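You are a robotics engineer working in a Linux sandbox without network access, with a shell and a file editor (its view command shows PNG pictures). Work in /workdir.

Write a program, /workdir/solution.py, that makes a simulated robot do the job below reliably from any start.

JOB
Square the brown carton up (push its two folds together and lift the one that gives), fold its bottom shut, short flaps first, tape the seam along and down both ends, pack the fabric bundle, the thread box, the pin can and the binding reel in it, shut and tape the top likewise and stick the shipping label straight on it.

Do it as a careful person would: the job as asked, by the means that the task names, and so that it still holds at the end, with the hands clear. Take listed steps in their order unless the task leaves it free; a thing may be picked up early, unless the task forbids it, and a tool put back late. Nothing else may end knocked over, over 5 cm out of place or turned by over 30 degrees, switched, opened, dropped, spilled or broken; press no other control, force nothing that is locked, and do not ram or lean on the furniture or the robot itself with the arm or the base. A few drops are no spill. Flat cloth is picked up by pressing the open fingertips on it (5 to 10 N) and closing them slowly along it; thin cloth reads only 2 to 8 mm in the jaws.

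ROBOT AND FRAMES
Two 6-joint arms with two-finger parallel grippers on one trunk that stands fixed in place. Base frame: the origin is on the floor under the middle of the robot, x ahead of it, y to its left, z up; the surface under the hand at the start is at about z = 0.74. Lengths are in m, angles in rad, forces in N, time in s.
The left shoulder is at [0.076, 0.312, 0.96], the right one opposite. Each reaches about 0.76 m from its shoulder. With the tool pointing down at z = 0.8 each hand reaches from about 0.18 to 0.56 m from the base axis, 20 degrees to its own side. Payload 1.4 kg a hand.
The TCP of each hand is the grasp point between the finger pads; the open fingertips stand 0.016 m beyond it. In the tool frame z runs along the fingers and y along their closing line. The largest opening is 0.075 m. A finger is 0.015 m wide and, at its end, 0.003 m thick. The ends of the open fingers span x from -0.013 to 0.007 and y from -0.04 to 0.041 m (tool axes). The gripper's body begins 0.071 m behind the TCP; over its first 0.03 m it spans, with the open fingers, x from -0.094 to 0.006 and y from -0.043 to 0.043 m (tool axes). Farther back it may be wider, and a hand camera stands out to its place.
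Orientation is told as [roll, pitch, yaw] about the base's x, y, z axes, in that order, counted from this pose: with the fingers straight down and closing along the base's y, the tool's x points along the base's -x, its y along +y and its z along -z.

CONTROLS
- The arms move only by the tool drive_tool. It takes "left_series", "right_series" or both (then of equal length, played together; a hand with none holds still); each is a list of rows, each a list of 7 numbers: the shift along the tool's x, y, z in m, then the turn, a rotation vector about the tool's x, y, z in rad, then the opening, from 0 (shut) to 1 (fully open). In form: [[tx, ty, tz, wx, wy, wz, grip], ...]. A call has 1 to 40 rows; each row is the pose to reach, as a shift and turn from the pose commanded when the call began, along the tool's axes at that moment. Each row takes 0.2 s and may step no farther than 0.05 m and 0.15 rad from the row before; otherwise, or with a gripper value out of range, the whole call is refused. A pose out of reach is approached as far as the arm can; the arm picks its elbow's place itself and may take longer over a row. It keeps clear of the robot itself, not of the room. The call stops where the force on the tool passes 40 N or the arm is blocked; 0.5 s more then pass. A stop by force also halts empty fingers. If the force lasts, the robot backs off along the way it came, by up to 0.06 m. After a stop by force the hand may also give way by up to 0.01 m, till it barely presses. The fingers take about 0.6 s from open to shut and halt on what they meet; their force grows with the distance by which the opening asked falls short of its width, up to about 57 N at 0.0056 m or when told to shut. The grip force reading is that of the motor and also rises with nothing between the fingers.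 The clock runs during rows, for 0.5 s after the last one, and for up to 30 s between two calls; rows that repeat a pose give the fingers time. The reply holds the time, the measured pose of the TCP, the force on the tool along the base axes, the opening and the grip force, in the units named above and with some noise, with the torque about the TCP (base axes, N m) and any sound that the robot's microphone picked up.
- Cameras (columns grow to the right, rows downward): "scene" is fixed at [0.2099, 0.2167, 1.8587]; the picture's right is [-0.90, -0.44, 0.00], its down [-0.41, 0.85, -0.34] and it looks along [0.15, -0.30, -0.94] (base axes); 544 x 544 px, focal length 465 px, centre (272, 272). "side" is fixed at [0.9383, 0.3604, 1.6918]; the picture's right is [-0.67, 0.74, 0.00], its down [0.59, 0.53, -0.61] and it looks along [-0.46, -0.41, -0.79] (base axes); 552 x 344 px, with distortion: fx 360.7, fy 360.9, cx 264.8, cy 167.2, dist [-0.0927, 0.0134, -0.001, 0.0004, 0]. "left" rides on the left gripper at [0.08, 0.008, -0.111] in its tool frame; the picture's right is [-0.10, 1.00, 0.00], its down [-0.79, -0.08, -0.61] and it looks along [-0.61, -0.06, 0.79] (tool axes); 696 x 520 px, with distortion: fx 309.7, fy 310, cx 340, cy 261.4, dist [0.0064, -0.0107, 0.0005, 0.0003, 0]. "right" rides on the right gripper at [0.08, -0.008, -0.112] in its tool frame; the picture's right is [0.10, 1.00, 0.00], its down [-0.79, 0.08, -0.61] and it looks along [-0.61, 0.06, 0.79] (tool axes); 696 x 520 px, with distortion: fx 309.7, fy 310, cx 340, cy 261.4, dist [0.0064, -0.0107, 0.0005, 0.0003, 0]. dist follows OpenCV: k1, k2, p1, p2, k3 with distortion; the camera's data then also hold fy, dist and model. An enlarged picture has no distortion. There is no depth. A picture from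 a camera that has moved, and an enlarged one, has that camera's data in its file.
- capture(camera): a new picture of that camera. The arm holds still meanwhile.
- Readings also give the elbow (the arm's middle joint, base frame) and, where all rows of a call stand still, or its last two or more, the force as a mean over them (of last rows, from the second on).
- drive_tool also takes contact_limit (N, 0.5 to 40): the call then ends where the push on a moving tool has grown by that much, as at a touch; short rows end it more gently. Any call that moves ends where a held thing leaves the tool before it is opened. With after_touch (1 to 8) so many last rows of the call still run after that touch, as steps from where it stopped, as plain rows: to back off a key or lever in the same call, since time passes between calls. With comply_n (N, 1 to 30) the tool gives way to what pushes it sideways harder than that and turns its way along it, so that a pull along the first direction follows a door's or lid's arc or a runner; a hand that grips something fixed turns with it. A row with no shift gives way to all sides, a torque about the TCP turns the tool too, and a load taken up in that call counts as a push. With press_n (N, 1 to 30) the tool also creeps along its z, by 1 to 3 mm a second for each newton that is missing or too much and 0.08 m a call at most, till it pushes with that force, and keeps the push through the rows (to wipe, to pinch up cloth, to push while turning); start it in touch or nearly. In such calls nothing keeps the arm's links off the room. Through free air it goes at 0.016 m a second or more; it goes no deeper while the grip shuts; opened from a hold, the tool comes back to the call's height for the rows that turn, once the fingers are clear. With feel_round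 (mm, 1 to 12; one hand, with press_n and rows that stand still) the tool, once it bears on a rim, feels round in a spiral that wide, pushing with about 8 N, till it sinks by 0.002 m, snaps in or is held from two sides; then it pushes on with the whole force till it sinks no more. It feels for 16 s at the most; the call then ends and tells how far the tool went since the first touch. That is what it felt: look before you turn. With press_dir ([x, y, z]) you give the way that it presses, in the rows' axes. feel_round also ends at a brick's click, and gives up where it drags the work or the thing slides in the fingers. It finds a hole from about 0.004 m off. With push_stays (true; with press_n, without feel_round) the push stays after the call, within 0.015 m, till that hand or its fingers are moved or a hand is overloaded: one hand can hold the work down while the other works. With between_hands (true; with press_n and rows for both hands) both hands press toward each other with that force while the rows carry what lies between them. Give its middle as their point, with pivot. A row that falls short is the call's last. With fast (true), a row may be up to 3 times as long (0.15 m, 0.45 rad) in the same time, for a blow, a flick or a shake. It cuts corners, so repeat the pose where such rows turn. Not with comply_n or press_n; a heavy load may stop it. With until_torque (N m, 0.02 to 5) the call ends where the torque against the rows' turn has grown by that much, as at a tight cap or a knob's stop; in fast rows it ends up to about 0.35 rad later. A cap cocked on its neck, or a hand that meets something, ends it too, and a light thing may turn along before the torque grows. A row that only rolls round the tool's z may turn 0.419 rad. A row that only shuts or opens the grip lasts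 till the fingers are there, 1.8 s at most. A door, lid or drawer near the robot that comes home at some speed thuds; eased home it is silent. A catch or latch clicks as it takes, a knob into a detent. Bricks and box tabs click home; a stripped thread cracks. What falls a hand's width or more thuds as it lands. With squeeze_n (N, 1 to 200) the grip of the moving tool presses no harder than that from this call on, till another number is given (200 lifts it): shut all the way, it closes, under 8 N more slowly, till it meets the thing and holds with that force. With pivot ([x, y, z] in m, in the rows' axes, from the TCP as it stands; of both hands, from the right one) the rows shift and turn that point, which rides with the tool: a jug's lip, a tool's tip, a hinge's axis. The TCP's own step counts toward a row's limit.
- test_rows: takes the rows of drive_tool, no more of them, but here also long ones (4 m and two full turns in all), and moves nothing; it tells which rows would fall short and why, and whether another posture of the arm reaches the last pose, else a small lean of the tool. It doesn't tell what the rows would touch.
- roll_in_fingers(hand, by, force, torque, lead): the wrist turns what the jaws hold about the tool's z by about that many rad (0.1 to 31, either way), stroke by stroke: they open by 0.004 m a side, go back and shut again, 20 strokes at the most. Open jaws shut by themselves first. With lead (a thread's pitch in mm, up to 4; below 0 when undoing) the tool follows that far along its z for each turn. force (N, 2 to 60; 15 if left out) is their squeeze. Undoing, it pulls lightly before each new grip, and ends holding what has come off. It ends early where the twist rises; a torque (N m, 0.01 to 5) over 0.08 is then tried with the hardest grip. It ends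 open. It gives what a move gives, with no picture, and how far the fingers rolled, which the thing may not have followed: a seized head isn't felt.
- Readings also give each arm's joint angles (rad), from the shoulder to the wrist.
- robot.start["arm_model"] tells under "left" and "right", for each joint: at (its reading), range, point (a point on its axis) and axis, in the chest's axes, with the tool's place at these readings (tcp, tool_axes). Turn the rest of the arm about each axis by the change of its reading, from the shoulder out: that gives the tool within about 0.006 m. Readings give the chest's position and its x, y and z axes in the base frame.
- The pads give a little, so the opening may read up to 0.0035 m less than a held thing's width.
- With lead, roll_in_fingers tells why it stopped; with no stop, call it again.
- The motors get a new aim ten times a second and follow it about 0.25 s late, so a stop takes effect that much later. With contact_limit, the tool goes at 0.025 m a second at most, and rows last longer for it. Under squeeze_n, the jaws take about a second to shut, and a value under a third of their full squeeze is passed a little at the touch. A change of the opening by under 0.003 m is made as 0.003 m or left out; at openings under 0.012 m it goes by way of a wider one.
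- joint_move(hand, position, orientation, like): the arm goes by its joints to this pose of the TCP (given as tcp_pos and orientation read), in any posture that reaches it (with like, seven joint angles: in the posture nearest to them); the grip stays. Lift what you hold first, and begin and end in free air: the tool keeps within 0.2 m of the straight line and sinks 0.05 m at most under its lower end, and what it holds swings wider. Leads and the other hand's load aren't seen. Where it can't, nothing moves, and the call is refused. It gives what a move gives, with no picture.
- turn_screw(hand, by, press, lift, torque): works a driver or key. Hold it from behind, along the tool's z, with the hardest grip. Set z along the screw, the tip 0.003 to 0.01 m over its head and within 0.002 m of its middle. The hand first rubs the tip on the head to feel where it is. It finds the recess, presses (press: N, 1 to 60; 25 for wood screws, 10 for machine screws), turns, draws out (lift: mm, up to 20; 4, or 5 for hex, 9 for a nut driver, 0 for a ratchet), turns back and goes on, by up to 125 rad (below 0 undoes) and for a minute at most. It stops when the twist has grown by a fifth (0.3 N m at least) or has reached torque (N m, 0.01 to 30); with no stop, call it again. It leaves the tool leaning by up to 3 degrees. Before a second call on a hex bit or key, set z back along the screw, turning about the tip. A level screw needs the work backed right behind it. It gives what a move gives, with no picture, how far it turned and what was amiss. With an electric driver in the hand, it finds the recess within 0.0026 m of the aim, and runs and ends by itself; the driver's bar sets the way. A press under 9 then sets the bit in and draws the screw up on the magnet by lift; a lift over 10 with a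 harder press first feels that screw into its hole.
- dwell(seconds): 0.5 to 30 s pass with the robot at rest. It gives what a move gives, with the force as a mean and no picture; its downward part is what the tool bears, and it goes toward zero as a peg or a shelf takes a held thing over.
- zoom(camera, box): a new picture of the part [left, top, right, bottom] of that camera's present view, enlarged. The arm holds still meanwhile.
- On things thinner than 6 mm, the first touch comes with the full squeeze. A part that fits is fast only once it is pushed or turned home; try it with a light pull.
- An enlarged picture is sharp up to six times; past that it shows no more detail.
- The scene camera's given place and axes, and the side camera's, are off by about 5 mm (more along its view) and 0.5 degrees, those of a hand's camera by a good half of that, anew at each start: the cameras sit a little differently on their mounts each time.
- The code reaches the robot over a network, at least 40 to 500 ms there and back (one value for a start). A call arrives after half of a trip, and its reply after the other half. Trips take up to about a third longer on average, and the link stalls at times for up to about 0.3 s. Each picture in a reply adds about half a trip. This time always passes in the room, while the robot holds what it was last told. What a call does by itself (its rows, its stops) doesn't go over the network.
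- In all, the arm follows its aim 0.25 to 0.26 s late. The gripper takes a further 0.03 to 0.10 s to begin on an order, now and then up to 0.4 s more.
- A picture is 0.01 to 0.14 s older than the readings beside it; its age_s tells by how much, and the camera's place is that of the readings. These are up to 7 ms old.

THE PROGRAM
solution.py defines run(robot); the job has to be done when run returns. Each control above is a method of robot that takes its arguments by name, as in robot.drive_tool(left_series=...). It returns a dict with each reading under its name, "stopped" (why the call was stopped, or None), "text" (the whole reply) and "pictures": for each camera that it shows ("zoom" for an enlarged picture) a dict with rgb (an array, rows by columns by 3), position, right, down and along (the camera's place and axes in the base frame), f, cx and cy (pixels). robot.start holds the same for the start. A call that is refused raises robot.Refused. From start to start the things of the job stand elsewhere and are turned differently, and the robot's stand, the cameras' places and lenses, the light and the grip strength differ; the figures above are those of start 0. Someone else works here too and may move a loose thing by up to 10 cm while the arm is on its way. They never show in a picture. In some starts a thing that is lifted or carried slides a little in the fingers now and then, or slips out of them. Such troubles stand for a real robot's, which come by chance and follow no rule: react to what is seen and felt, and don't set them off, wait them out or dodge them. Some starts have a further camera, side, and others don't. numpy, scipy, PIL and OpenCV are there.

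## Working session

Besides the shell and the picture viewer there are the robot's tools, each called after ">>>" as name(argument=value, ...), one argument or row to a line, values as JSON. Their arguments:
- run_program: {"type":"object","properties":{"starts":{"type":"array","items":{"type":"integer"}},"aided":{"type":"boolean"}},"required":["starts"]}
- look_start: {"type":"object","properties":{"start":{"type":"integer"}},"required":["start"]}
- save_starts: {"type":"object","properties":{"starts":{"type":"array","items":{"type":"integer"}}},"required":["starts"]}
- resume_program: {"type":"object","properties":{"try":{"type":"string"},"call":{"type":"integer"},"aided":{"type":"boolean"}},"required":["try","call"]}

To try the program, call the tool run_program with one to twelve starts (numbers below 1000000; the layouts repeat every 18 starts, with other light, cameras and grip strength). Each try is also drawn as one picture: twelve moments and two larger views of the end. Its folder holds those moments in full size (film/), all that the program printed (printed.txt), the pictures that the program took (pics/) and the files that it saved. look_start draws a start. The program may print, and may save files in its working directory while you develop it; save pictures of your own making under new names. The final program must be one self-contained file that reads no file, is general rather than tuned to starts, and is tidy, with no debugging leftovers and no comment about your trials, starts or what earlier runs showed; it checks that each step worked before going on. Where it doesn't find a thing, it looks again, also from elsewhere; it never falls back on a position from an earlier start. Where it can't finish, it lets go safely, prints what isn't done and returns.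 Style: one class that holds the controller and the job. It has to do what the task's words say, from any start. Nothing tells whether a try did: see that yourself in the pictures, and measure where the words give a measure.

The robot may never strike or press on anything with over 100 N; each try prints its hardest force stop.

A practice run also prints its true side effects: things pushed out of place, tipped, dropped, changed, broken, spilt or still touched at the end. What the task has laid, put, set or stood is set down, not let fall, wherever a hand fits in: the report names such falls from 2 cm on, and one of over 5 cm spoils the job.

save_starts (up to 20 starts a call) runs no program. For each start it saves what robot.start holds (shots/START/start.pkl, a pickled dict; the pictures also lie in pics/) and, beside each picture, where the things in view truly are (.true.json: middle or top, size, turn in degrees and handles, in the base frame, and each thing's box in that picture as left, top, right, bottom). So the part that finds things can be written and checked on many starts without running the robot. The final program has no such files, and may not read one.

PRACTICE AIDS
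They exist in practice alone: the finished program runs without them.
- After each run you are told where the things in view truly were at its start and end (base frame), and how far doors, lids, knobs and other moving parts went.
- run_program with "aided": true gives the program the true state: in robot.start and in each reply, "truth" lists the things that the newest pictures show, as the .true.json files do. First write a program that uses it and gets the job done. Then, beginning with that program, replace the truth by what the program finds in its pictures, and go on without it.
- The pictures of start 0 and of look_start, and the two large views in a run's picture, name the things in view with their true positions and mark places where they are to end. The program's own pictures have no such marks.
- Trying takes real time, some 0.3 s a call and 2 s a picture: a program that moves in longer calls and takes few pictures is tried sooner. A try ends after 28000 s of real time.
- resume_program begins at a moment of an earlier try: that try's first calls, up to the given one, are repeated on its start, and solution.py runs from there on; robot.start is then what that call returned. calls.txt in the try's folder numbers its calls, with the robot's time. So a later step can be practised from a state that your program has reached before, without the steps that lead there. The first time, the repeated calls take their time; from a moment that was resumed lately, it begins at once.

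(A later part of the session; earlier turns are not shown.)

```bash
cd /workdir && cat src/d_ctl.py
```

```text
def require(condition, complaint):
    if not condition:
        raise RuntimeError(complaint)


class Packer:
    """The controller of both arms, what it knows of the table, and the job."""

    def __init__(self, robot):
        self.robot = robot
        self.readings = dict(robot.start)
        self.arm_error = {hand: np.zeros(12) for hand in SIDE}
        self.lag = {hand: np.zeros(6) for hand in SIDE}
        self.way, self.sent, self.adrift = {}, {}, set()
        for hand in SIDE:
            self.take_over(hand, min(self.opening(hand) / JAWS, 1))
        views = {camera: view_of(robot.start['pictures'][camera]) for camera in ('scene', *SIDE)}
        self.mount = {hand: on(inverse(self.pose(hand)), Pose(*views[hand][:2])) for hand in SIDE}
        self.whole, self.scene_error = views['scene'], np.zeros(6)
        self.sounds = ''
        self.load = dict.fromkeys(SIDE)  # the name of what a hand carries, and the grasp on it
        self.things, self.last_seen, self.taken_from = {}, {}, {}
        self.carton = self.edge = self.room = self.zone = None
        self.bench = self.flat_spot = self.gun_spot = None

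    # ------------------------------------------------------------ moving

    def call(self, control, **arguments):
        reply = getattr(self.robot, control)(**arguments)
        self.readings.update(reply)
        self.sounds += ''.join(line for line in reply.get('text', '').splitlines() if 'heard' in line)
        return reply

    def read_joints(self, hand):
        return np.delete(vec(*self.readings[hand + '_joint angles']), 2)

    def pose(self, hand):
        return truly(hand, self.read_joints(hand), self.arm_error[hand])

    def opening(self, hand):
        return self.readings[hand + '_opening']

    def take_over(self, hand, grip):
        """Goes on from where the arm stands; its aim is not known exactly till it is parked."""
        self.way[hand] = Way(*self.pose(hand), grip)
        self.sent[hand] = np.append(self.read_joints(hand), grip)
        self.adrift.add(hand)

    def deflection(self, hand, q, force, at):
        """How far the joints yield to this force and to the gun's weight."""
        pose, points, axes = chain(hand, q)
        moments = np.cross(pose.p + pose.R @ at - points, force)
        if self.load[hand] and self.load[hand][0] == GUN:
            gun = on(pose, inverse(self.load[hand][1]))
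            moments += np.cross(gun.p + gun.R @ vec(.05, .01, GUN_MIDDLE) - points, Z * GUN_WEIGHT)
        return (moments * axes).sum(1) / STIFFNESS

    def midway(self, hand, goal, share, by_joints):
        """The joint angles part of the way to a waypoint, and the aim that holds them there."""
        start, error = self.way[hand], self.arm_error[hand]
        if by_joints:
            pose = forward(hand, solve(hand, start) * (1 - share) + solve(hand, goal) * share)
        else:
            pose = between(start, goal, share)
        q = solve(hand, shifted(pose, -error[6:9] - pose.R @ error[9:]))
        force = start.force * (1 - share) + goal.force * share
        return q, q + self.deflection(hand, q, force, goal.at) - error[:6]

    def tcp(self, hand, aim):
        return on(forward(hand, aim[:6]), Pose(TIP_TO_TCP, np.eye(3)))

    def rows_needed(self, hand, aims, step):
        poses = [self.tcp(hand, aim) for aim in aims]
        widest = max(max(norm(a.p - b.p) / step, norm(rotation_vector(a.R @ b.R.T)) / min(step * 8, .14))
                     for a, b in zip(poses, poses[1:]))
        return int(widest * (len(poses) - 1)) + 1

    def move(self, *stations, step=.02, by_joints=False, **options):
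        """Takes the hands through stations, each a dict with a waypoint for every hand that moves."""
        aims = {hand: [self.sent[hand]] for hand in stations[0]}
        for hand, goal in itertools.chain(*[station.items() for station in stations]):
            nearest = forward(hand, np.clip(solve(hand, goal), LOWEST, HIGHEST))
            require(norm(nearest.p - goal.p) < .015, f'a pose is out of reach of the {hand} hand')
        for station in stations:
            count = max(self.rows_needed(hand, [self.midway(hand, goal, i / 6, by_joints)[1] for i in range(7)], step)
                        for hand, goal in station.items())
            for hand, goal in station.items():
                before, grip = self.midway(hand, goal, 0, False)[0], self.way[hand].grip
                goal = goal._replace(grip=grip) if goal.grip is None else goal
                for share in np.arange(1, count + 1) / count:
                    q, aim = self.midway(hand, goal, share, by_joints)
                    self.lag[hand] = np.clip(self.lag[hand] + 2 * (q - before), -FRICTION_LAG, FRICTION_LAG)
                    aims[hand].append(np.append(np.clip(aim + self.lag[hand], LOWEST, HIGHEST),
                                                grip + (goal.grip - grip) * share))
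                    before = q
                self.way[hand] = goal
        self.play(aims, options)

    def play(self, aims, options):
        """Sends lists of joint aims, each with a grip, as rows that are short enough."""
        rows = []
        for i in range(1, len(next(iter(aims.values())))):
            parts = max(self.rows_needed(hand, aim[i - 1:i + 1], .048) for hand, aim in aims.items())
            rows += [{hand: aim[i - 1] + (aim[i] - aim[i - 1]) * (k + 1) / parts for hand, aim in aims.items()}
                     for k in range(parts)]
        for first in range(0, len(rows), 40):
            series = {}
            for hand in aims:
                start = inverse(self.tcp(hand, self.sent[hand]))
                steps = [(on(start, self.tcp(hand, row[hand])), row[hand]) for row in rows[first:first + 40]]
                series[hand + '_series'] = [np.r_[pose.p, rotation_vector(pose.R), np.clip(aim[6], 0, 1)].tolist()
                                            for pose, aim in steps]
                self.sent[hand] = steps[-1][1]
            stopped = self.call('drive_tool', **series, **options)['stopped']
            for hand in aims if stopped else ():
                self.take_over(hand, 0 if self.load[hand] else min(self.opening(hand) / JAWS, 1))
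            require(not stopped, f'a move was stopped: {stopped}')

    def go(self, hand, *ways, **options):
        self.move(*[{hand: way} for way in ways], **options)

    def both(self, *makers, **options):
        """Moves both hands through the waypoints that each maker gives for a hand."""
        self.move(*[{hand: maker(hand) for hand in SIDE} for maker in makers], **options)

    def grip(self, hands, opening, newtons=200):
        self.move({hand: self.way[hand]._replace(grip=opening) for hand in hands}, squeeze_n=newtons)

    def posts(self, *skipped):
        """Cylinders that cover the trunk and all that is on the table."""
        posts = [TRUNK]
        posts += [carried(pose, POSTS[name]) for name, pose in self.things.items() if name not in skipped]
        if self.carton and 'carton' not in skipped:
            posts.append(carton_posts(self.carton))
        return np.vstack(posts)

    def balls(self, hand, q, grip):
        """Balls that cover an arm and its load."""
        balls = arm_balls(hand, q, grip)
        if not self.load[hand]:
            return balls
        name, grasp = self.load[hand]
        return np.vstack([balls, carried(on(forward(hand, q), inverse(grasp)), BALLS[name])])

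    def route(self, hand, goal, other_way):
        """Waypoints that lead a hand by its joints to a goal without touching anything."""
        start, posts = self.way[hand], self.posts()
        grip = max(start.grip, goal.grip or 0)
        other = self.balls(OTHER[hand], solve(OTHER[hand], other_way), 1)

        def room(q):
            balls = self.balls(hand, q, grip)
            return min((balls[:, 2] - balls[:, 3]).min() - TABLE, post_gap(balls, posts),
                       ball_gap(balls, other) - .02)

        ends = [(q, room(q)) for q in (solve(hand, start), solve(hand, goal))]

        def shortfall(vias):
            knots = [ends[0][0], *[solve(hand, via) for via in vias], ends[1][0]]
            path = np.vstack([np.linspace(a, b, int(abs(b - a).max() / .1) + 3) for a, b in zip(knots, knots[1:])])
            return max(min(.03, *[free - .004 + .08 * norm(q - end) for end, free in ends]) - room(q) for q in path)

        def lifted(way, up, back):
            return eased(hand, Way(way.p + Z * up - outward(hand, way.p) * back, way.R))

        middle = Way(*forward(hand, (ends[0][0] + ends[1][0]) / 2))
        choices = [[]] + [[lifted(way, up, back) for way in ways]
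                          for up, back in ((.04, 0), (.05, .05), (.1, .02), (.1, .1), (.16, .06), (.22, .1))
                          for ways in ([goal], [start], [start, goal], [start, middle, goal])]
        tried = []
        for vias in choices:
            if not vias or margin(hand, *vias) > 0:
                tried.append((shortfall(vias), vias))
                if tried[-1][0] <= 0:
                    break
        lack, vias = min(tried, key=lambda pair: pair[0])
        require(lack < .022, f'there is no free way for the {hand} hand')
        return [*vias, goal]

    def travel(self, **goals):
        """Takes hands through free air to their goals."""
        routes = {hand: self.route(hand, goal, goals.get(OTHER[hand], self.way[OTHER[hand]]))
                  for hand, goal in goals.items()}
        self.move(*[{hand: route[min(i, len(route) - 1)] for hand, route in routes.items()}
                    for i in range(max(map(len, routes.values())))],
                  step=.03 if any(self.load[hand] for hand in goals) else .045, by_joints=True)

    def park(self, *hands):
        """Takes hands out of the scene camera's view of the table."""
        away = {hand: parked(hand) for hand in hands or SIDE if norm(self.way[hand].p - parked(hand).p) > .001}
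        if away:
            self.travel(**away)
        for hand in self.adrift & set(away):
            tcp = self.tcp(hand, self.sent[hand])
            self.call('joint_move', hand=hand, position=tcp.p.tolist(),
                      orientation=Rotation.from_matrix(tcp.R @ DOWN).as_euler('xyz').tolist(),
                      like=np.insert(self.sent[hand][:6], 2, 0).tolist())
            self.adrift.remove(hand)

    # ------------------------------------------------------------ seeing

    def zoom(self, *box):
        return self.call('zoom', camera='scene', box=[int(v) for v in box])['pictures']['zoom']

    def close_up(self, point, half):
        size = vec(*self.whole.image.shape[1::-1])
        reach = size / size.min() * min(half * self.whole.focal[0] / norm(self.whole.p - point), size.min() / 2)
        middle = np.clip(project(self.whole, point), reach, size - reach)
        return nudged(view_of(self.zoom(*(middle - reach), *(middle + reach))), self.scene_error)

    def overview(self):
        """The scene camera's whole view, put together from its enlarged quarters."""
        rows, columns = (n // 2 for n in self.whole.image.shape[:2])
        tiles = [[self.zoom(x, y, x + columns, y + rows) for x in (0, columns)] for y in (0, rows)]
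        rgb = np.vstack([np.hstack([tile['rgb'] for tile in row]) for row in tiles])
        return nudged(view_of({**tiles[0][0], 'rgb': rgb}), self.scene_error)

    def hand_view(self, hand):
        view = view_of(self.call('capture', camera=hand)['pictures'][hand])
        return view._replace(**on(self.pose(hand), self.mount[hand])._asdict())

    def unhidden(self, view):
        """The mask of the pixels that no arm hides."""
        mask = np.ones(view.image.shape[:2], np.uint8)
        for hand in SIDE:
            balls = self.balls(hand, solve(hand, self.pose(hand)), self.opening(hand) / JAWS)
            depths = (balls[:, :3] - view.p) @ view.R[:, 2]
            for pixel, depth, radius in zip(project(view, balls[:, :3]), depths, balls[:, 3]):
                if depth > .07:
                    cv2.circle(mask, tuple(map(int, pixel)), int((radius + .003) * view.focal[0] / depth) + 6, 0, -1)
        return mask

    def over_table(self, points):
        """How far points lie behind the table's edge."""
        return points[..., 0] - self.edge[0] - self.edge[1] * points[..., 1]

    def usable(self, view):
        """The mask of the pixels in which brown card can be told from what lies behind it."""
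        pixels = np.dstack(np.indices(view.image.shape[:2])[::-1]).astype(float)
        return self.unhidden(view) * (self.over_table(ground(view, pixels, TABLE)) > .008)

    def viewpoints(self, hand, target, count):
        """Poses from which a hand's camera sees a target: the highest, and others as unlike as can be."""
        posts, mount, found = self.posts(), self.mount[hand], []
        sight = mount.R @ unit(vec(0, -.25, 1))
        swing = bearing(outward(hand, target))
        for pitch, swerve, roll, distance in itertools.product(
                (0, -20, -40, -55), (-35, 0, 35), (-100, -50, 0, 50, 100), (.3, .38)):
            R = turn(Z, swing) @ turn(Y, pitch) @ turn(X, swerve) @ DOWN @ turn(Z, roll)
            way = Way(target - R @ (mount.p + sight * distance), R, 1)
            balls = hand_balls(way, 1)
            if (margin(hand, way) > .15 and (R @ sight)[2] < -.6 and way.p[0] > .27 and balls[:, 0].max() < .66
                    and balls[:, 2].min() > TABLE + .12 and post_gap(balls, posts) > .04):
                found.append((solve(hand, way) * vec(1, 1, 1, 1.5, 2, 1), way))
        chosen = sorted(found, key=lambda pair: -place(pair[1], mount.p)[2])[:1]
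        while len(chosen) < min(count, len(found)):
            chosen.append(max(found, key=lambda pair: min(norm(pair[0] - q) for q, _ in chosen)))
        return [way for _, way in sorted(chosen, key=lambda pair: pair[0][5])]

    def note(self, name, view, middle, half):
        pose = detect(name, view, middle, half)
        if pose:
            self.things[name], self.last_seen[name] = pose, view
        return pose

    def survey(self, names):
        """Finds things anywhere on the table, if need be with a hand's camera."""
        self.park()
        view = self.overview()
        for name in [name for name in names if not self.note(name, view, *WORKTOP)]:
            self.search(name)
        return view

    def search(self, name):
        """Looks for a thing with the hands' cameras, first where it last was."""
        for hand in sorted(SIDE, key=lambda hand: hand != HANDLER[name]):
            targets = [self.things[name].p] if name in self.things else []
            for target in targets + [vec(x, y * SIDE[hand], TABLE) for y in (.5, .3, .1) for x in (.42, .58)]:
                for way in self.viewpoints(hand, target, 1):
                    self.travel(**{hand: way})
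                    if self.note(name, self.hand_view(hand), target, vec(.28, .28)):
                        return self.park()
            self.park()
        raise RuntimeError(f'the {name} is nowhere to be seen')

    def find(self, name):
        """Where a thing is now."""
        before = self.things.get(name)
        if not (before and self.note(name, self.close_up(before.p, .2), before.p, vec(.2, .2))):
            self.survey([name])
        return self.things[name]

    def look_closely(self, hand, name):
        """Corrects a thing's place by the hand's camera, which has to show it as it was last seen."""
        middle = place(self.things[name], GUN_HUB if name == GUN else Z * ITEMS[name][2])
        view = self.hand_view(hand)
        known = plan_of(self.last_seen[name], middle, vec(.042, .042), middle[2])
        seen, usable = (plan_of(view._replace(image=image), middle, vec(.066, .066), middle[2]).image
                        for image in (view.image, self.unhidden(view)))
        score, shift = likeness(known.image, seen, usable > 0)
        require(score > .35, f'the {name} has moved')
        self.things[name] = shifted(self.things[name], shift)

    def find_carton(self, *guesses, turns=(-12, -6, 0, 6, 12), far=.08):
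        """The carton's pose, from the guess that comes nearest to what the scene camera shows."""
        self.park()
        view = self.last_seen['carton'] = self.close_up(guesses[0].p, .2 + far)
        tries = [changed(guess, 0, 0, yaw) for guess in guesses for yaw in turns]
        self.carton, fit = fit_carton(view, tries, self.usable(view), far)
        if fit < .62 and far < .2:
            return self.find_carton(*guesses, turns=range(-60, 61, 5), far=.2)
        require(fit > .55, 'the carton does not look as it should')
        return self.carton

    def map_table(self):
        """Finds the things, the table's edge and the flat carton."""
        view = self.survey([*ITEMS, GUN, LABEL])
        self.edge = table_edge(plan_of(view, *WORKTOP, TABLE))
        middle = (self.things[GUN].p[1] + self.things[LABEL].p[1]) / 2
        self.find_carton(on_its_side(self.edge[0] + .15, middle, 0, 2), turns=range(-60, 61, 5), far=.15)

    def map_room(self):
        """Notes how much bare table lies round each spot; the hands' cameras show the table's ends."""
        plan = plan_of(self.overview(), *WORKTOP, TABLE)
        free = clear(plan.image)
        points = plan.corner + np.dstack(np.indices(free.shape)) / 1000
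        ends = {hand: vec(.5, .5 * SIDE[hand], TABLE) for hand in SIDE}
        self.travel(**{hand: self.viewpoints(hand, end, 1)[0] for hand, end in ends.items()})
        for hand, end in ends.items():
            free |= clear(plan_of(self.hand_view(hand), *WORKTOP, TABLE).image) & (norm(points - end[:2]) < .25)
        self.park()
        free, depth = free.astype(np.uint8), self.over_table(points)
        for x, y, _, radius in self.posts(LABEL):
            cv2.circle(free, tuple(map(int, (vec(x, y) - plan.corner)[::-1] * 1000)), int(radius * 1000) + 30, 1, -1)
        free = (cv2.morphologyEx(free, cv2.MORPH_CLOSE, disc(9)) * (depth < .03) | free) * (depth > 0) * (depth < .45)
        self.room = Plan(plan.corner, cv2.distanceTransform(free, cv2.DIST_L2, 3) / 1000)

    def sighting(self, view, reaches):
        """The flat carton's outline in a view whose pose is only roughly known, or None."""
        def shape(x):
            return blocks_on(on(view, inverse(nudged(view, x))), blocks)

        blocks = panels(self.carton)
        usable = cv2.morphologyEx(bare(view.image).astype(np.uint8), cv2.MORPH_DILATE, disc(5))
        x, match = fit_outline(view, shape, vec(.02, .02, .02, .08, .08, .08), *card_edges(view), usable, reaches)
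        good = abs(misses(view, edge_points(shape(x)), match)) < 1.5
        sound = good.sum() > max(40, .7 * len(good)) and norm(x[:3]) < .05 and norm(x[3:]) < .2
        return [part[good] for part in match] if sound else None

    def calibrate(self):
        """Finds the joints' offsets and the cameras' errors from views of the flat carton."""
        sights = []
        for hand in SIDE:
            for way in self.viewpoints(hand, self.carton.p, 8):
                self.travel(**{hand: way})
                sights.append((hand, self.read_joints(hand), self.hand_view(hand)))
            self.park()
        before = self.carton
        require(norm(self.find_carton(before).p - before.p) < .003, 'the carton has moved')
        sights = [(*sight, self.sighting(sight[2], (36, 24, 14, 7, 3, 3))) for sight in sights]
        sights = [sight for sight in sights if sight[3]]
        scene = self.close_up(self.carton.p, .25)
        scene_match = self.sighting(scene, (6, 3, 3))
        require(scene_match and all(sum(s[0] == hand for s in sights) > 3 for hand in SIDE),
                'the cameras do not show the flat carton well')
        lens = vec(.002, .002, .004, .005, .005, .005)
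        arm = np.r_[np.radians([.7, 1, 1.2, 2, 1.7, 3]), [.005] * 3, [.004] * 3, lens]
        spread = np.r_[.1, .1, 20, lens * 2, arm, arm]
        own = {hand: [view._replace(**self.mount[hand]._asdict()) for h, _, view, _ in sights if h == hand]
               for hand in SIDE}
        tips = {hand: fingertips(views, project(views[0], OPEN_TIPS)) for hand, views in own.items()}

        def errors(x):
            arms = dict(zip(SIDE, np.split(x[9:], 2)))
            points = edge_points(panels(changed(self.carton, *x[:3])))
            pixels = [misses(nudged(scene, x[3:9]), points, scene_match) / 3]
            cameras = {hand: nudged(own[hand][0], arms[hand][12:]) for hand in SIDE}
            pixels += [misses(on(truly(hand, q, arms[hand]), cameras[hand]), points, match) / 3
                       for hand, q, _, match in sights]
            pixels += [(project(cameras[hand], OPEN_TIPS) - tips[hand]).ravel() for hand in SIDE]
            return np.r_[np.concatenate(pixels), x / spread]

        x = least_squares(errors, np.zeros(len(spread)), x_scale=spread, max_nfev=20).x
        self.scene_error = x[3:9]
        for hand, error in zip(SIDE, np.split(x[9:], 2)):
            self.arm_error[hand], self.mount[hand] = error[:12], nudged(self.mount[hand], error[12:])
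```

```bash
cd /workdir && sed -n 1,270p src/e_job.py
```

```text
    # ------------------------------------------------------------ loose things

    def room_round(self, posts):
        """How far cylinders stay from the table's edge and from what is no part of the job."""
        return (sample(self.room.image, (posts[:, :2] - self.room.corner)[:, ::-1] * 1000) - posts[:, 3]).min()

    def comfort(self, name, pose, grasp, posts):
        """How well a grasp on a thing can be reached, up to 1; below 0 it cannot."""
        way = on(pose, grasp)
        reach = margin(HANDLER[name], way, shifted(way, Z * HOVER)) / .15
        if reach < 0:
            return -np.inf
        balls = hand_balls(way, way.grip)
        return min(reach, post_gap(balls, posts) / .01, ((balls[:, 2] - balls[:, 3]).min() - TABLE) / .004, 1)

    def best_grasp(self, name, grasps):
        posts = self.posts(name)
        return max(((self.comfort(name, self.things[name], grasp, posts), grasp) for grasp in grasps),
                   key=lambda pair: pair[0])

    def kept_free(self):
        return np.vstack([self.zone, carried(self.gun_spot, POSTS[GUN] + vec(0, 0, 0, .015))])

    def best_spot(self, name, grasp, *ignored):
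        """A free place outside the work zone to set a thing down, and to take it from for its use."""
        posts, grasps = self.posts(name, *ignored), working_grasps(name)
        taken = np.vstack([posts, self.zone if name == GUN else self.kept_free()])
        items, spots = self.posts(name, 'carton'), []
        for x, y, yaw in itertools.product(np.arange(.3, .68, .02), np.arange(.1, .74, .02) * SIDE[HANDLER[name]],
                                           range(0, 360, 10 if name == GUN else 30)):
            spot = lying(x, y, yaw)
            covered = carried(spot, POSTS[name])
            free = min(self.room_round(covered), level_gap(covered, taken), .025) / .025
            if free > 0 and (free := min(free, self.comfort(name, spot, grasp, posts))) > 0:
                free = min(free, max(self.comfort(name, spot, later, posts) for later in grasps[::1 + len(grasps) // 6]))
                if free > 0:
                    spots.append((free + 5 * min(level_gap(covered, items), .04) - abs(y) / 3, spot))
        require(spots, f'there is no room for the {name}')
        return max(spots, key=lambda pair: pair[0])[1]

    def pick(self, name, grasps):
        """Lifts a thing that has just been found."""
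        hand, width = HANDLER[name], HANDLE_WIDTH if name == GUN else ITEMS[name][1]
        comfort, grasp = self.best_grasp(name, grasps)
        require(comfort > -.5, f'the {name} cannot be grasped where it lies')
        self.travel(**{hand: shifted(on(self.things[name], grasp), Z * HOVER)})
        self.look_closely(hand, name)
        way = on(self.things[name], grasp)
        self.go(hand, shifted(way, Z * HOVER * .8), way, step=.012)
        self.grip([hand], 0, 200 if name == GUN else 12)
        require(abs(self.opening(hand) - width + .003) < .009, f'the jaws have missed the {name}')
        self.taken_from[hand] = self.things.pop(name)
        held = on(inverse(self.taken_from[hand]), self.pose(hand))
        self.load[hand] = name, shifted(grasp, grasp.R @ ((held.p - grasp.p) @ grasp.R * vec(1, 0, 1)))
        self.go(hand, shifted(way, Z * HOVER, grip=0), step=.012)

    def gauge_gun(self):
        """Corrects the grasp on the gun by how far it is seen to have slid and sagged in the jaws."""
        self.check_load('right')
        grasp = self.load['right'][1]
        offset = hub_offset(on(grasp, on(inverse(self.pose('right')), self.hand_view('right'))))
        require(offset is not None and norm(offset) < .03, 'the tape gun sits badly in the jaws')
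        pivot = place(grasp, TIP_TO_TCP) - X * offset[0]
        R = rotation(Y * offset[2] / (GUN_HUB - pivot)[0])
        self.load['right'] = GUN, on(Pose(GUN_HUB - R @ (GUN_HUB + offset), R), grasp)

    def check_load(self, hand):
        if self.opening(hand) < .012:
            name, self.load[hand] = self.load[hand][0], None
            raise RuntimeError(f'the {name} has slipped out of the fingers')

    def put(self, hand, spot):
        """Sets what a hand carries down on the table."""
        name, grasp = self.load[hand]
        way = on(spot, grasp)._replace(grip=0)
        self.travel(**{hand: shifted(way, Z * HOVER)})
        self.check_load(hand)
        self.go(hand, way, step=.01)
        self.load[hand], self.things[name] = None, spot
        self.go(hand, way)
        self.grip([hand], grasp.grip)
        self.go(hand, shifted(self.way[hand], Z * HOVER))

    def drag(self, start, goal, spots):
        """Slides a thing to a goal with the back of a fingertip on each of these spots of it."""
        def spot(hand, share):
            return place(between(start, goal, share), spots[hand])

        def pads(share, height, down, pull=0):
            return {hand: pad(hand, spot(hand, share) + Z * height,
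                              np.tanh((spot(hand, 1) - spot(hand, 0)) / .02) * pull - Z * down) for hand in spots}

        self.travel(**pads(0, .03, 0))
        self.move(pads(0, 0, 0), pads(0, 0, 4), *[pads(share / 4, 0, 4, 1.5) for share in range(1, 5)],
                  pads(1, 0, 4), step=.01)
        self.move(pads(1, .03, 0))

    def pull_clear(self, name):
        """Slides an item that lies too far out, or too near to something, to where it can be grasped."""
        def merit(goal):
            path = np.vstack([carried(between(item, goal, share / 4), POSTS[name]) for share in range(1, 5)])
            if level_gap(path, others) < leeway or self.room_round(path) < 0:
                return -np.inf
            comfort = max(self.comfort(name, goal, grasp, others) for grasp in moving_grasps(name))
            return max(comfort, -5) + .3 * (level_gap(path[-3:], self.zone) > .01) - 3 * norm(goal.p - item.p)

        item, others = self.things[name], self.posts(name, 'carton' if self.carton.skew < 3 else None)
        leeway = min(level_gap(carried(item, POSTS[name]), others) - .003, .005)
        goal = max((on(item, lying(far * cos(angle), far * sin(angle), 0, 0))
                    for far in (.04, .07, .1, .13) for angle in range(0, 360, 15)), key=merit)
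        self.drag(item, goal, {HANDLER[name]: Z * ITEMS[name][2]})
        self.things[name] = goal
        self.park()

    def relocate(self, name):
        """Moves a thing out of the work zone, to where it lies well for its use."""
        self.find(name)
        comfort, grasp = self.best_grasp(name, moving_grasps(name))
        if comfort < .3 and name in ITEMS:
            return self.pull_clear(name)
        spot = self.best_spot(name, grasp)
        self.pick(name, [grasp])
        self.put(HANDLER[name], spot)
        self.park()

    def fetch(self, name):
        """Lifts a thing with a grasp that suits its use."""
        for _ in range(4):
            self.find(name)
            if self.best_grasp(name, working_grasps(name))[0] > .3:
                break
            self.relocate(name)
        self.pick(name, working_grasps(name))

    # ------------------------------------------------------------ the job

    def plan_zone(self):
        """Chooses where to open the carton and where to work on it, clear of the label's feeder."""
        feeder = carried(self.things[LABEL], POSTS[LABEL])
        sheet = np.array([(x, y, 0, .04) for x in (-.09, -.03, .03, .09) for y in np.linspace(-.15, .15, 7)])
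        hands = np.array([(0, .24, 0, .05), (0, -.22, 0, .05), (.06, -.23, 0, .05)])
        tumble = np.array([(x, y, 0, .04) for x in (-.04, .03, .1) for y in (-.07, 0, .07)])

        def merit(flat):
            free = min(level_gap(carried(flat, sheet), feeder), post_gap(hand_balls(poke(flat, .19, 0), .5), feeder),
                       self.over_table(carried(flat, hands)).min() - .03)
            return min(free, .02) * 10 - norm((flat.p[:2] - (.48, .01)) * (2, 1))

        def bench_merit(bench):
            crease = solve('left', long_pinch(standing(*bench.p[:2], CREASE_YAW, down=SHUT), FAR, 84))
            free = min(level_gap(carried(bench, tumble), feeder), post_gap(arm_balls('left', crease, 0), feeder) + .005)
            return min(free, .025) * 10 + bench.p[1]

        self.flat_spot = max((lying(x, y, 0) for x in np.arange(.43, .51, .01) for y in np.arange(-.14, .06, .01)),
                             key=merit)
        self.bench = max((lying(.455, y, 0) for y in np.arange(-.11, -.015, .01)), key=bench_merit)
        flat = lying(*self.carton.p[:2], heading(self.carton))
        self.zone = np.vstack([(*self.bench.p, .19), carried(self.flat_spot, hands)]
                              + [carried(between(flat, self.flat_spot, share / 4), sheet) for share in range(5)])

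    def make_room(self):
        self.survey([*ITEMS, GUN])
        self.plan_zone()
        self.gun_spot = self.best_spot(GUN, self.best_grasp(GUN, moving_grasps(GUN))[1], *ITEMS)
        for name in [*ITEMS] * 3:
            if level_gap(carried(self.things[name], POSTS[name]), self.kept_free()) < -.005:
                self.relocate(name)
                self.find(name)
        self.relocate(GUN)
        self.gun_spot = self.things[GUN]

    def slide_carton(self, goal, spots):
        for _ in range(4):
            self.find_carton(self.carton)
            if norm(self.carton.p - goal.p) < .018 and abs(heading(self.carton) - heading(goal)) < 5:
                return
            self.drag(self.carton, goal, spots)
            self.carton = goal
        raise RuntimeError('the carton does not slide into place')

    def open_carton(self):
        """Pushes the two folds together and lifts the left one till the walls give."""
        def touching(height):
            return {'left': poke(flat, half + .007, height), 'right': shifted(stop(flat, -half - .01), Z * height)}

        def contact(hand):
            return place(on(inverse(flat), self.pose(hand)), X * .007 * (hand == 'left'))

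        def push(lift, newtons):
            across = vec(0, np.sqrt((2 * half - .004) ** 2 - lift ** 2), lift)
            force = -unit(across) * newtons
            self.move({'left': poke(flat, fold + across[1], floor + lift + .001, force=force),
                       'right': stop(flat, fold, force=vec(0, -force[1], -8))}, step=.008)
            return norm(contact('left') - contact('right'))

        self.slide_carton(on_its_side(*self.flat_spot.p[:2], 0, 2),
                          {hand: vec(.004, .12 * SIDE[hand], 0) for hand in SIDE})
        flat, half = lying(*self.carton.p[:2], heading(self.carton)), HALF_LENGTH + HALF_WIDTH
        self.travel(**touching(.04))
        self.move(touching(.008), touching(-.015), step=.01)
        floor, fold = contact('left')[2], contact('right')[1]
        push(0, 1)
        length = push(0, 8)
        require(abs(length - 2 * half) < .012, 'the fingers are not on the folds')
        gave = any(push(*step) < length - .012 for step in ((.03, 10), (.06, 15), (.09, 20), (.12, 20), (.15, 22), (.18, 26)))
        if not gave:
            push(.06, 12)
            push(0, 4)
        require(gave, 'the folds do not give')
        self.move(*[opened(flat, fold, *step) for step in ((40, 10), (60, 9), (80, 7), (100, 5))], step=.01)
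        self.move(*[opened(flat, fold, *step) for step in ((80, 2), (60, 1), (45, 0), (30, 0))], step=.012)
        self.both(lambda hand: shifted(self.way[hand], vec(0, .025 * SIDE[hand], .04), force=ZERO))
        self.carton = on_its_side(*flat.p[:2], heading(self.carton), 38)
        self.find_carton(*[changed(self.carton, 0, 0, 0, skew) for skew in (-25, -12, 0, 12)])
        require(self.carton.skew > 18, 'the carton has fallen flat again')

    def stand_up(self, goal):
        """Swings the lying carton upright by its upper flap."""
        def merit(choice):
            hand, ways = choice
            free = min(post_gap(arm_balls(hand, solve(hand, way), .7), self.posts('carton')) for way in ways[:2])
            return min(margin(hand, *ways), free * 10, .15)

        hand, ways = max(((hand, raising(hand, self.carton, goal, lean, along)) for hand in ('right', 'left')
                          for lean in (33, 22, 45) for along in (-.06 * cos(goal.skew), 0, -.06)), key=merit)
        self.travel(**{hand: ways[0]})
        self.go(hand, ways[1], step=.015)
        self.hold_card([hand])
        self.go(hand, *ways[2:-1])
        self.carton = goal
        self.grip([hand], .5)
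        self.go(hand, ways[-1])

    def hold_card(self, hands):
        self.grip(hands, 0)
        require(all(.0008 < self.opening(hand) < .007 for hand in hands), 'the jaws have missed a flap')

    def erect(self):
        self.stand_up(standing(.42, self.bench.p[1], 0, self.carton.skew))
        self.find_carton(*[self.carton._replace(skew=skew) for skew in (25, 35, 45, 55)])

    def square(self):
        """Bends the walls well beyond square, since they spring back."""
        def pinches(carton, height=0):
            return lambda hand: above(hand, squaring_pinch(hand, carton), height)

        self.travel(**{hand: pinches(self.carton, .07)(hand)._replace(grip=.6) for hand in SIDE})
        self.both(pinches(self.carton), step=.015)
        self.hold_card(SIDE)
        self.both(*[pinches(standing(.425, self.bench.p[1], 0, skew), .005) for skew in (90, 120, 152)])
        self.carton = standing(*self.bench.p[:2], 0)
        self.both(pinches(standing(.425, self.bench.p[1], 0), .005), pinches(self.carton, .015), pinches(self.carton))
        self.grip(SIDE, .5)
        self.both(pinches(self.carton, .07))
        self.find_carton(*[self.carton._replace(skew=skew) for skew in (60, 75, 85)])
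        require(self.carton.skew > 76, 'the carton does not stay square')

    def fold_short_flaps(self):
        """Pushes both short flaps in at once, as far beyond level as there is room."""
        def pushes(angle, push=0, gap=0):
            return lambda hand: short_push(hand, carton, angle, push, gap)

        carton = self.carton
        last = 142 if carton.down == OPEN else 122
        self.travel(**{hand: short_push(hand, carton, 0, gap=.025) for hand in SIDE})
        self.both(pushes(0), pushes(15, 3), pushes(35, 6), step=.01)
        if any(norm(self.pose(hand).p - self.way[hand].p) > .026 for hand in SIDE):
            self.both(pushes(0, gap=.025))
            raise RuntimeError('a short flap is caught')
```

```bash
cd /workdir && sed -n 271,510p src/e_job.py; cat src/z_run.py
```

```text
        self.both(pushes(60, 6), pushes(90, 5), pushes(110, 4), pushes(last, 4), step=.01)
        self.both(pushes(110), pushes(85), pushes(60), pushes(40, gap=.02), step=.015)
        self.carton = carton._replace(skew=90, up=(0, last / 2, 0, last / 2))
        self.find_carton(self.carton)

    def pinch_long_flap(self, wall):
        way = long_pinch(self.carton, wall, 0)._replace(grip=.6)
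        if wall == FAR:
            way = pitched(way, hinge(self.carton, wall).R[:, 1], 10)
        self.travel(left=backed(way, .06))
        self.go('left', way, step=.015)
        self.hold_card(['left'])

    def carry_by_flap(self, wall, angle, yaw):
        """Slides the carton by its pinched flap to the middle of the bench and turns it to this yaw."""
        start = self.carton
        self.carton = standing(*self.bench.p[:2], yaw, 90, start.up, start.down)
        self.go('left', *[long_pinch(start._replace(**between(start, self.carton, share / 3)._asdict()), wall, angle)
                          for share in (1, 2, 3)], step=.01)

    def crease_long_flap(self, wall, first, last):
        self.go('left', *[long_pinch(self.carton, wall, angle, 2 + angle / 14)
                          for angle in np.linspace(first, last, 6)[1:]], step=.01)
        self.go('left', long_pinch(self.carton, wall, 62, 2), long_pinch(self.carton, wall, 45), step=.012)

    def release_long_flap(self, near_angle):
        self.grip(['left'], .3)
        self.go('left', backed(self.way['left'], .06))
        self.carton = self.carton._replace(up=(near_angle, 85, 40, 85))
        self.find_carton(self.carton)

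    def fold_far_flap(self):
        """Starts the far long flap over the short ones, which the right hand holds down."""
        self.travel(right=short_hold(self.carton, .07))
        self.go('right', short_hold(self.carton, .03), short_hold(self.carton, -.018, 4), step=.01)
        self.pinch_long_flap(FAR)
        self.go('left', *[long_pinch(self.carton, FAR, angle, 2) for angle in (25, 40, 55)], step=.01)
        self.go('right', short_hold(self.carton, .03), shifted(short_hold(self.carton, .1), -Y * .02))
        self.park('right')
        self.carry_by_flap(FAR, 55, CREASE_YAW)
        self.crease_long_flap(FAR, 55, 84)
        self.release_long_flap(0)

    def fold_near_flap(self):
        self.pinch_long_flap(NEAR)
        self.carry_by_flap(NEAR, 0, 18)
        self.crease_long_flap(NEAR, 0, 84)
        self.carry_by_flap(NEAR, 45, SEAM_YAW)
        self.release_long_flap(40)

    def roll(self, *points):
        """Takes the gun's roller through points: y, z, tilt, and its push ahead and down."""
        self.go('right', *[rolling(self.carton, self.load['right'][1], y, z, tilt, vec(0, ahead, -down))
                           for y, z, tilt, ahead, down in points], step=.006)
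        self.check_load('right')
        return place(on(inverse(rim(self.carton)), self.pose('right')), self.way['right'].at)

    def hold_seam(self):
        self.travel(left=seam_hold(self.carton, .075))
        self.go('left', *[seam_hold(self.carton, *step) for step in ((.035, 0), (.02, 4), (.004, 8), (.004, 20))],
                step=.008)
        require(abs(self.pose('left').p[2] - self.way['left'].p[2]) < .012, 'the long flaps do not lie level')

    def start_tape(self):
        """Rolls tape up the right end and on to the middle of the seam."""
        self.travel(right=rolling(self.carton, self.load['right'][1], -ON_END - .035, -.05, 0))
        self.gauge_gun()
        x, y, _ = self.roll((-ON_END - .03, -.05, 0, 0, 0), (-ON_END, -.05, 0, 0, 0), (-ON_END, -.05, 0, 6.5, 0))
        require(abs(y + ON_END) < .015, "the roller is not on the carton's end")
        self.carton = shifted(self.carton, self.carton.R @ vec(-x, y + ON_END, 0))
        self.roll((-ON_END, -.004, 0, 6.5, 0))
        require(any(self.roll((-ON_END, z, 0, 2.5, 0))[1] > .018 - ON_END for z in np.arange(.014, .05, .006)),
                'the roller does not get over the edge')
        z = self.roll((.025 - ON_END, ON_TOP, 0, 1, 1), (.025 - ON_END, ON_TOP, 0, 1, 6), (-.02, ON_TOP, 0, .4, 6))[2]
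        require(abs(z - ON_TOP) < .02, 'the roller is not on the seam')
        self.load['right'] = GUN, shifted(self.load['right'][1], X * (ON_TOP - z))

    def end_tape(self):
        """Rolls tape along the rest of the seam and down the left end."""
        carton = self.carton
        self.go('left', seam_hold(carton, .006), seam_hold(carton, .04), step=.01)
        self.go('left', brace(carton, .03), by_joints=True)
        self.go('left', brace(carton, .004), brace(carton, .004, 18), step=.008)
        self.roll((.04, ON_TOP, 28, .4, 6), (ON_END - .03, ON_TOP, 55, .4, 6))
        self.roll((ON_END - .012, ON_TOP, 55, 0, 2), (ON_END + .002, .003, 55, 0, .5))
        self.roll((ON_END, -.008, 55, -2, .5), (ON_END, -.012, 55, -6, .5))
        y = self.roll((ON_END, -.06, 55, -6, .5))[1]
        require(abs(y - ON_END) < .015, "the roller is not on the carton's end")

    def cut_tape(self):
        """Tilts the gun till its blade bites, and takes both hands off the carton."""
        self.sounds = ''
        for tilt in (34, 26, 18):
            if 'snap' not in self.sounds:
                self.roll((ON_END + .003, -.062, tilt, -6, .5))
        self.roll((ON_END + .003, -.06, 35, 0, 0), (ON_END + .03, -.055, 40, 0, 0))
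        self.go('right', rolling(self.carton, self.load['right'][1], ON_END + .03, .05, 45))
        self.go('left', brace(self.carton, .004), brace(self.carton, .04), step=.01)
        self.carton = self.carton._replace(up=SHUT)
        self.park('left')

    def tape(self):
        self.fetch(GUN)
        self.hold_seam()
        self.start_tape()
        self.end_tape()
        self.cut_tape()
        self.put('right', self.gun_spot)
        self.find_carton(self.carton)
        require(taped_share(self.last_seen['carton'], self.carton) > .9, 'the tape does not cover the seam')

    def straighten(self, yaw):
        """Turns the shut carton back across the bench."""
        goal = standing(*self.bench.p[:2], yaw, 90, SHUT, self.carton.down)
        self.slide_carton(goal, {hand: vec(.05 * side, .078 * side, HALF_HEIGHT + CARD) for hand, side in SIDE.items()})

    def lay_on_side(self):
        """Lifts the carton off centre between two fingertips, so that it swings on to its far wall."""
        def squeezes(*where):
            return lambda hand: squeeze(hand, frame, *where)

        self.straighten(0)
        upright, frame = self.carton, lying(*self.carton.p[:2], heading(self.carton))
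        self.travel(**{hand: squeeze(hand, frame, -.064, .12, 35, 0, .03) for hand in SIDE})
        self.both(squeezes(-.064, .12, 35, 0), squeezes(-.064, .12, 35, 5), step=.01)
        self.both(squeezes(-.045, .2, 62, 5), step=.005)
        self.both(squeezes(0, .168, 65, 5), squeezes(.003, .142, 65, 5), step=.006)
        self.both(squeezes(.003, .143, 65, 0), squeezes(.003, .145, 65, 0, .04), step=.01)
        self.carton = on_its_side(*frame.p[:2], heading(upright), 90, SHUT)
        on_side = self.find_carton(self.carton)
        self.find_carton(upright)
        require(taped_share(self.last_seen['carton'], self.carton) < .5, 'the carton has not swung over')
        self.carton = on_side

    def stand_on_bottom(self):
        self.stand_up(standing(*self.bench.p[:2], 0, down=SHUT))
        self.find_carton(self.carton)

    def pack(self, name):
        """Sets an item down in its corner of the carton."""
        hand = HANDLER[name]
        self.fetch(name)
        ways = lowering(self.carton, *self.load[hand])
        self.travel(**{hand: ways[0]})
        self.check_load(hand)
        self.go(hand, *ways[1:], step=.012)
        self.load[hand] = None
        self.grip([hand], (ITEMS[name][1] + .008) / JAWS)
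        self.go(hand, *ways[-2::-1])
        self.find_carton(self.carton)

    def take_label(self):
        """Pinches the end that stands out from the feeder and peels the label off."""
        label = shifted(self.find(LABEL), Z * LABEL_HEIGHT)
        self.travel(left=label_pinch(label, .045, .035)._replace(grip=.4))
        label = fit_label(self.hand_view('left'), label)
        require(label, 'the label is not where it was seen')
        self.go('left', label_pinch(label, .035), label_pinch(label, .004), step=.01)
        self.grip(['left'], 0)
        self.load['left'] = LABEL, label_pinch(lying(0, 0, 0, 0))._replace(R=pointing(X, -Y))
        self.go('left', label_pinch(label, -.006, .04), label_pinch(label, -.01, .11), step=.008)

    def label_spot(self):
        return on(rim(self.carton), lying(-.037, 0, -90, CARD))

    def lay_label(self):
        """Lays the label along the near flap, and lets go of it while the right hand holds it down."""
        self.straighten(LABEL_YAW)
        if not self.load['left']:
            self.take_label()
        spot, grasp = self.label_spot(), self.load['left'][1]
        self.travel(left=laying(spot, grasp, 42, .02))
        label = fit_label(self.close_up(spot.p, .15), on(self.pose('left'), inverse(grasp)), LABEL_DROOP)
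        self.load['left'] = None
        require(label, 'the label is not in the jaws')
        grasp = on(inverse(label), Way(*self.pose('left')))
        self.go('left', *[laying(spot, grasp, *step) for step in ((42, .01), (42, 0), (20, 0), (0, 0))], step=.005)
        self.travel(right=stamp(spot, LABEL_THIRD, .03))
        self.go('right', *stamps(spot, LABEL_THIRD, .008)[:-2], step=.01)
        self.go('left', shifted(self.way['left'], Z * .004, grip=.15))
        self.go('left', shifted(self.way['left'], spot.R @ vec(-.04, 0, .002)), step=.005)
        self.move({'left': shifted(self.way['left'], Z * .04), 'right': stamp(spot, .008, .03)})
        self.park('left')

    def press_label(self):
        spot = self.label_spot()
        self.travel(right=stamp(spot, 0, .03))
        self.go('right', *stamps(spot, -.01, -.029, -.047, .027, .047), stamp(spot, .047, .04), step=.012)
        self.find_carton(self.carton)
        spot = self.label_spot()
        label = fit_label(self.close_up(spot.p, .15), spot)
        require(label and label.R[:, 0] @ spot.R[:, 0] > cos(5), 'the label does not lie straight on the carton')

    def let_go(self):
        """Takes both hands off what they touch, sets down what they carry, and parks them."""
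        for hand in ('right', 'left'):
            way = Way(*self.pose(hand))
            if norm(way.p - parked(hand).p) > .05:
                if not self.load[hand]:
                    self.go(hand, way._replace(grip=min(self.opening(hand) / JAWS + .2, 1)))
                self.go(hand, above(hand, way, .05) if self.load[hand] else eased(hand, backed(way, .06)))
        for hand, load in self.load.items():
            if load and load[0] != LABEL:
                self.put(hand, self.taken_from[hand])
        self.park()

    def attempt(self, step, *arguments):
        """Does a step; when it fails, lets go, looks at the carton again and begins the step anew."""
        for tries_left in (3, 2, 1, 0):
            try:
                if tries_left < 3:
                    self.let_go()
                    if self.carton:
                        self.find_carton(self.carton)
                return step(*arguments)
            except (RuntimeError, self.robot.Refused):
                if not tries_left:
                    raise

    def work(self):
        shut = [(self.fold_short_flaps,), (self.fold_far_flap,), (self.fold_near_flap,)]
        job = {'square the carton up': [(self.map_table,), (self.calibrate,), (self.map_table,), (self.map_room,),
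                                        (self.make_room,), (self.open_carton,), (self.erect,), (self.square,)],
               'fold its bottom shut': shut,
               'tape its bottom': [(self.tape,)],
               'pack it': [(self.lay_on_side,), (self.stand_on_bottom,), *[(self.pack, name) for name in ITEMS]],
               'shut its top': shut,
               'tape its top': [(self.tape,)],
               'stick the label on': [(self.lay_label,), (self.press_label,)]}
        try:
            for part, steps in list(job.items()):
                for step in steps:
                    self.attempt(*step)
                del job[part]
        except (RuntimeError, self.robot.Refused) as trouble:
            print(f'Stopped, as {trouble}. Still to do: {", ".join(job)}.')
            with contextlib.suppress(RuntimeError, self.robot.Refused):
                self.let_go()


def run(robot):
    Packer(robot).work()
```

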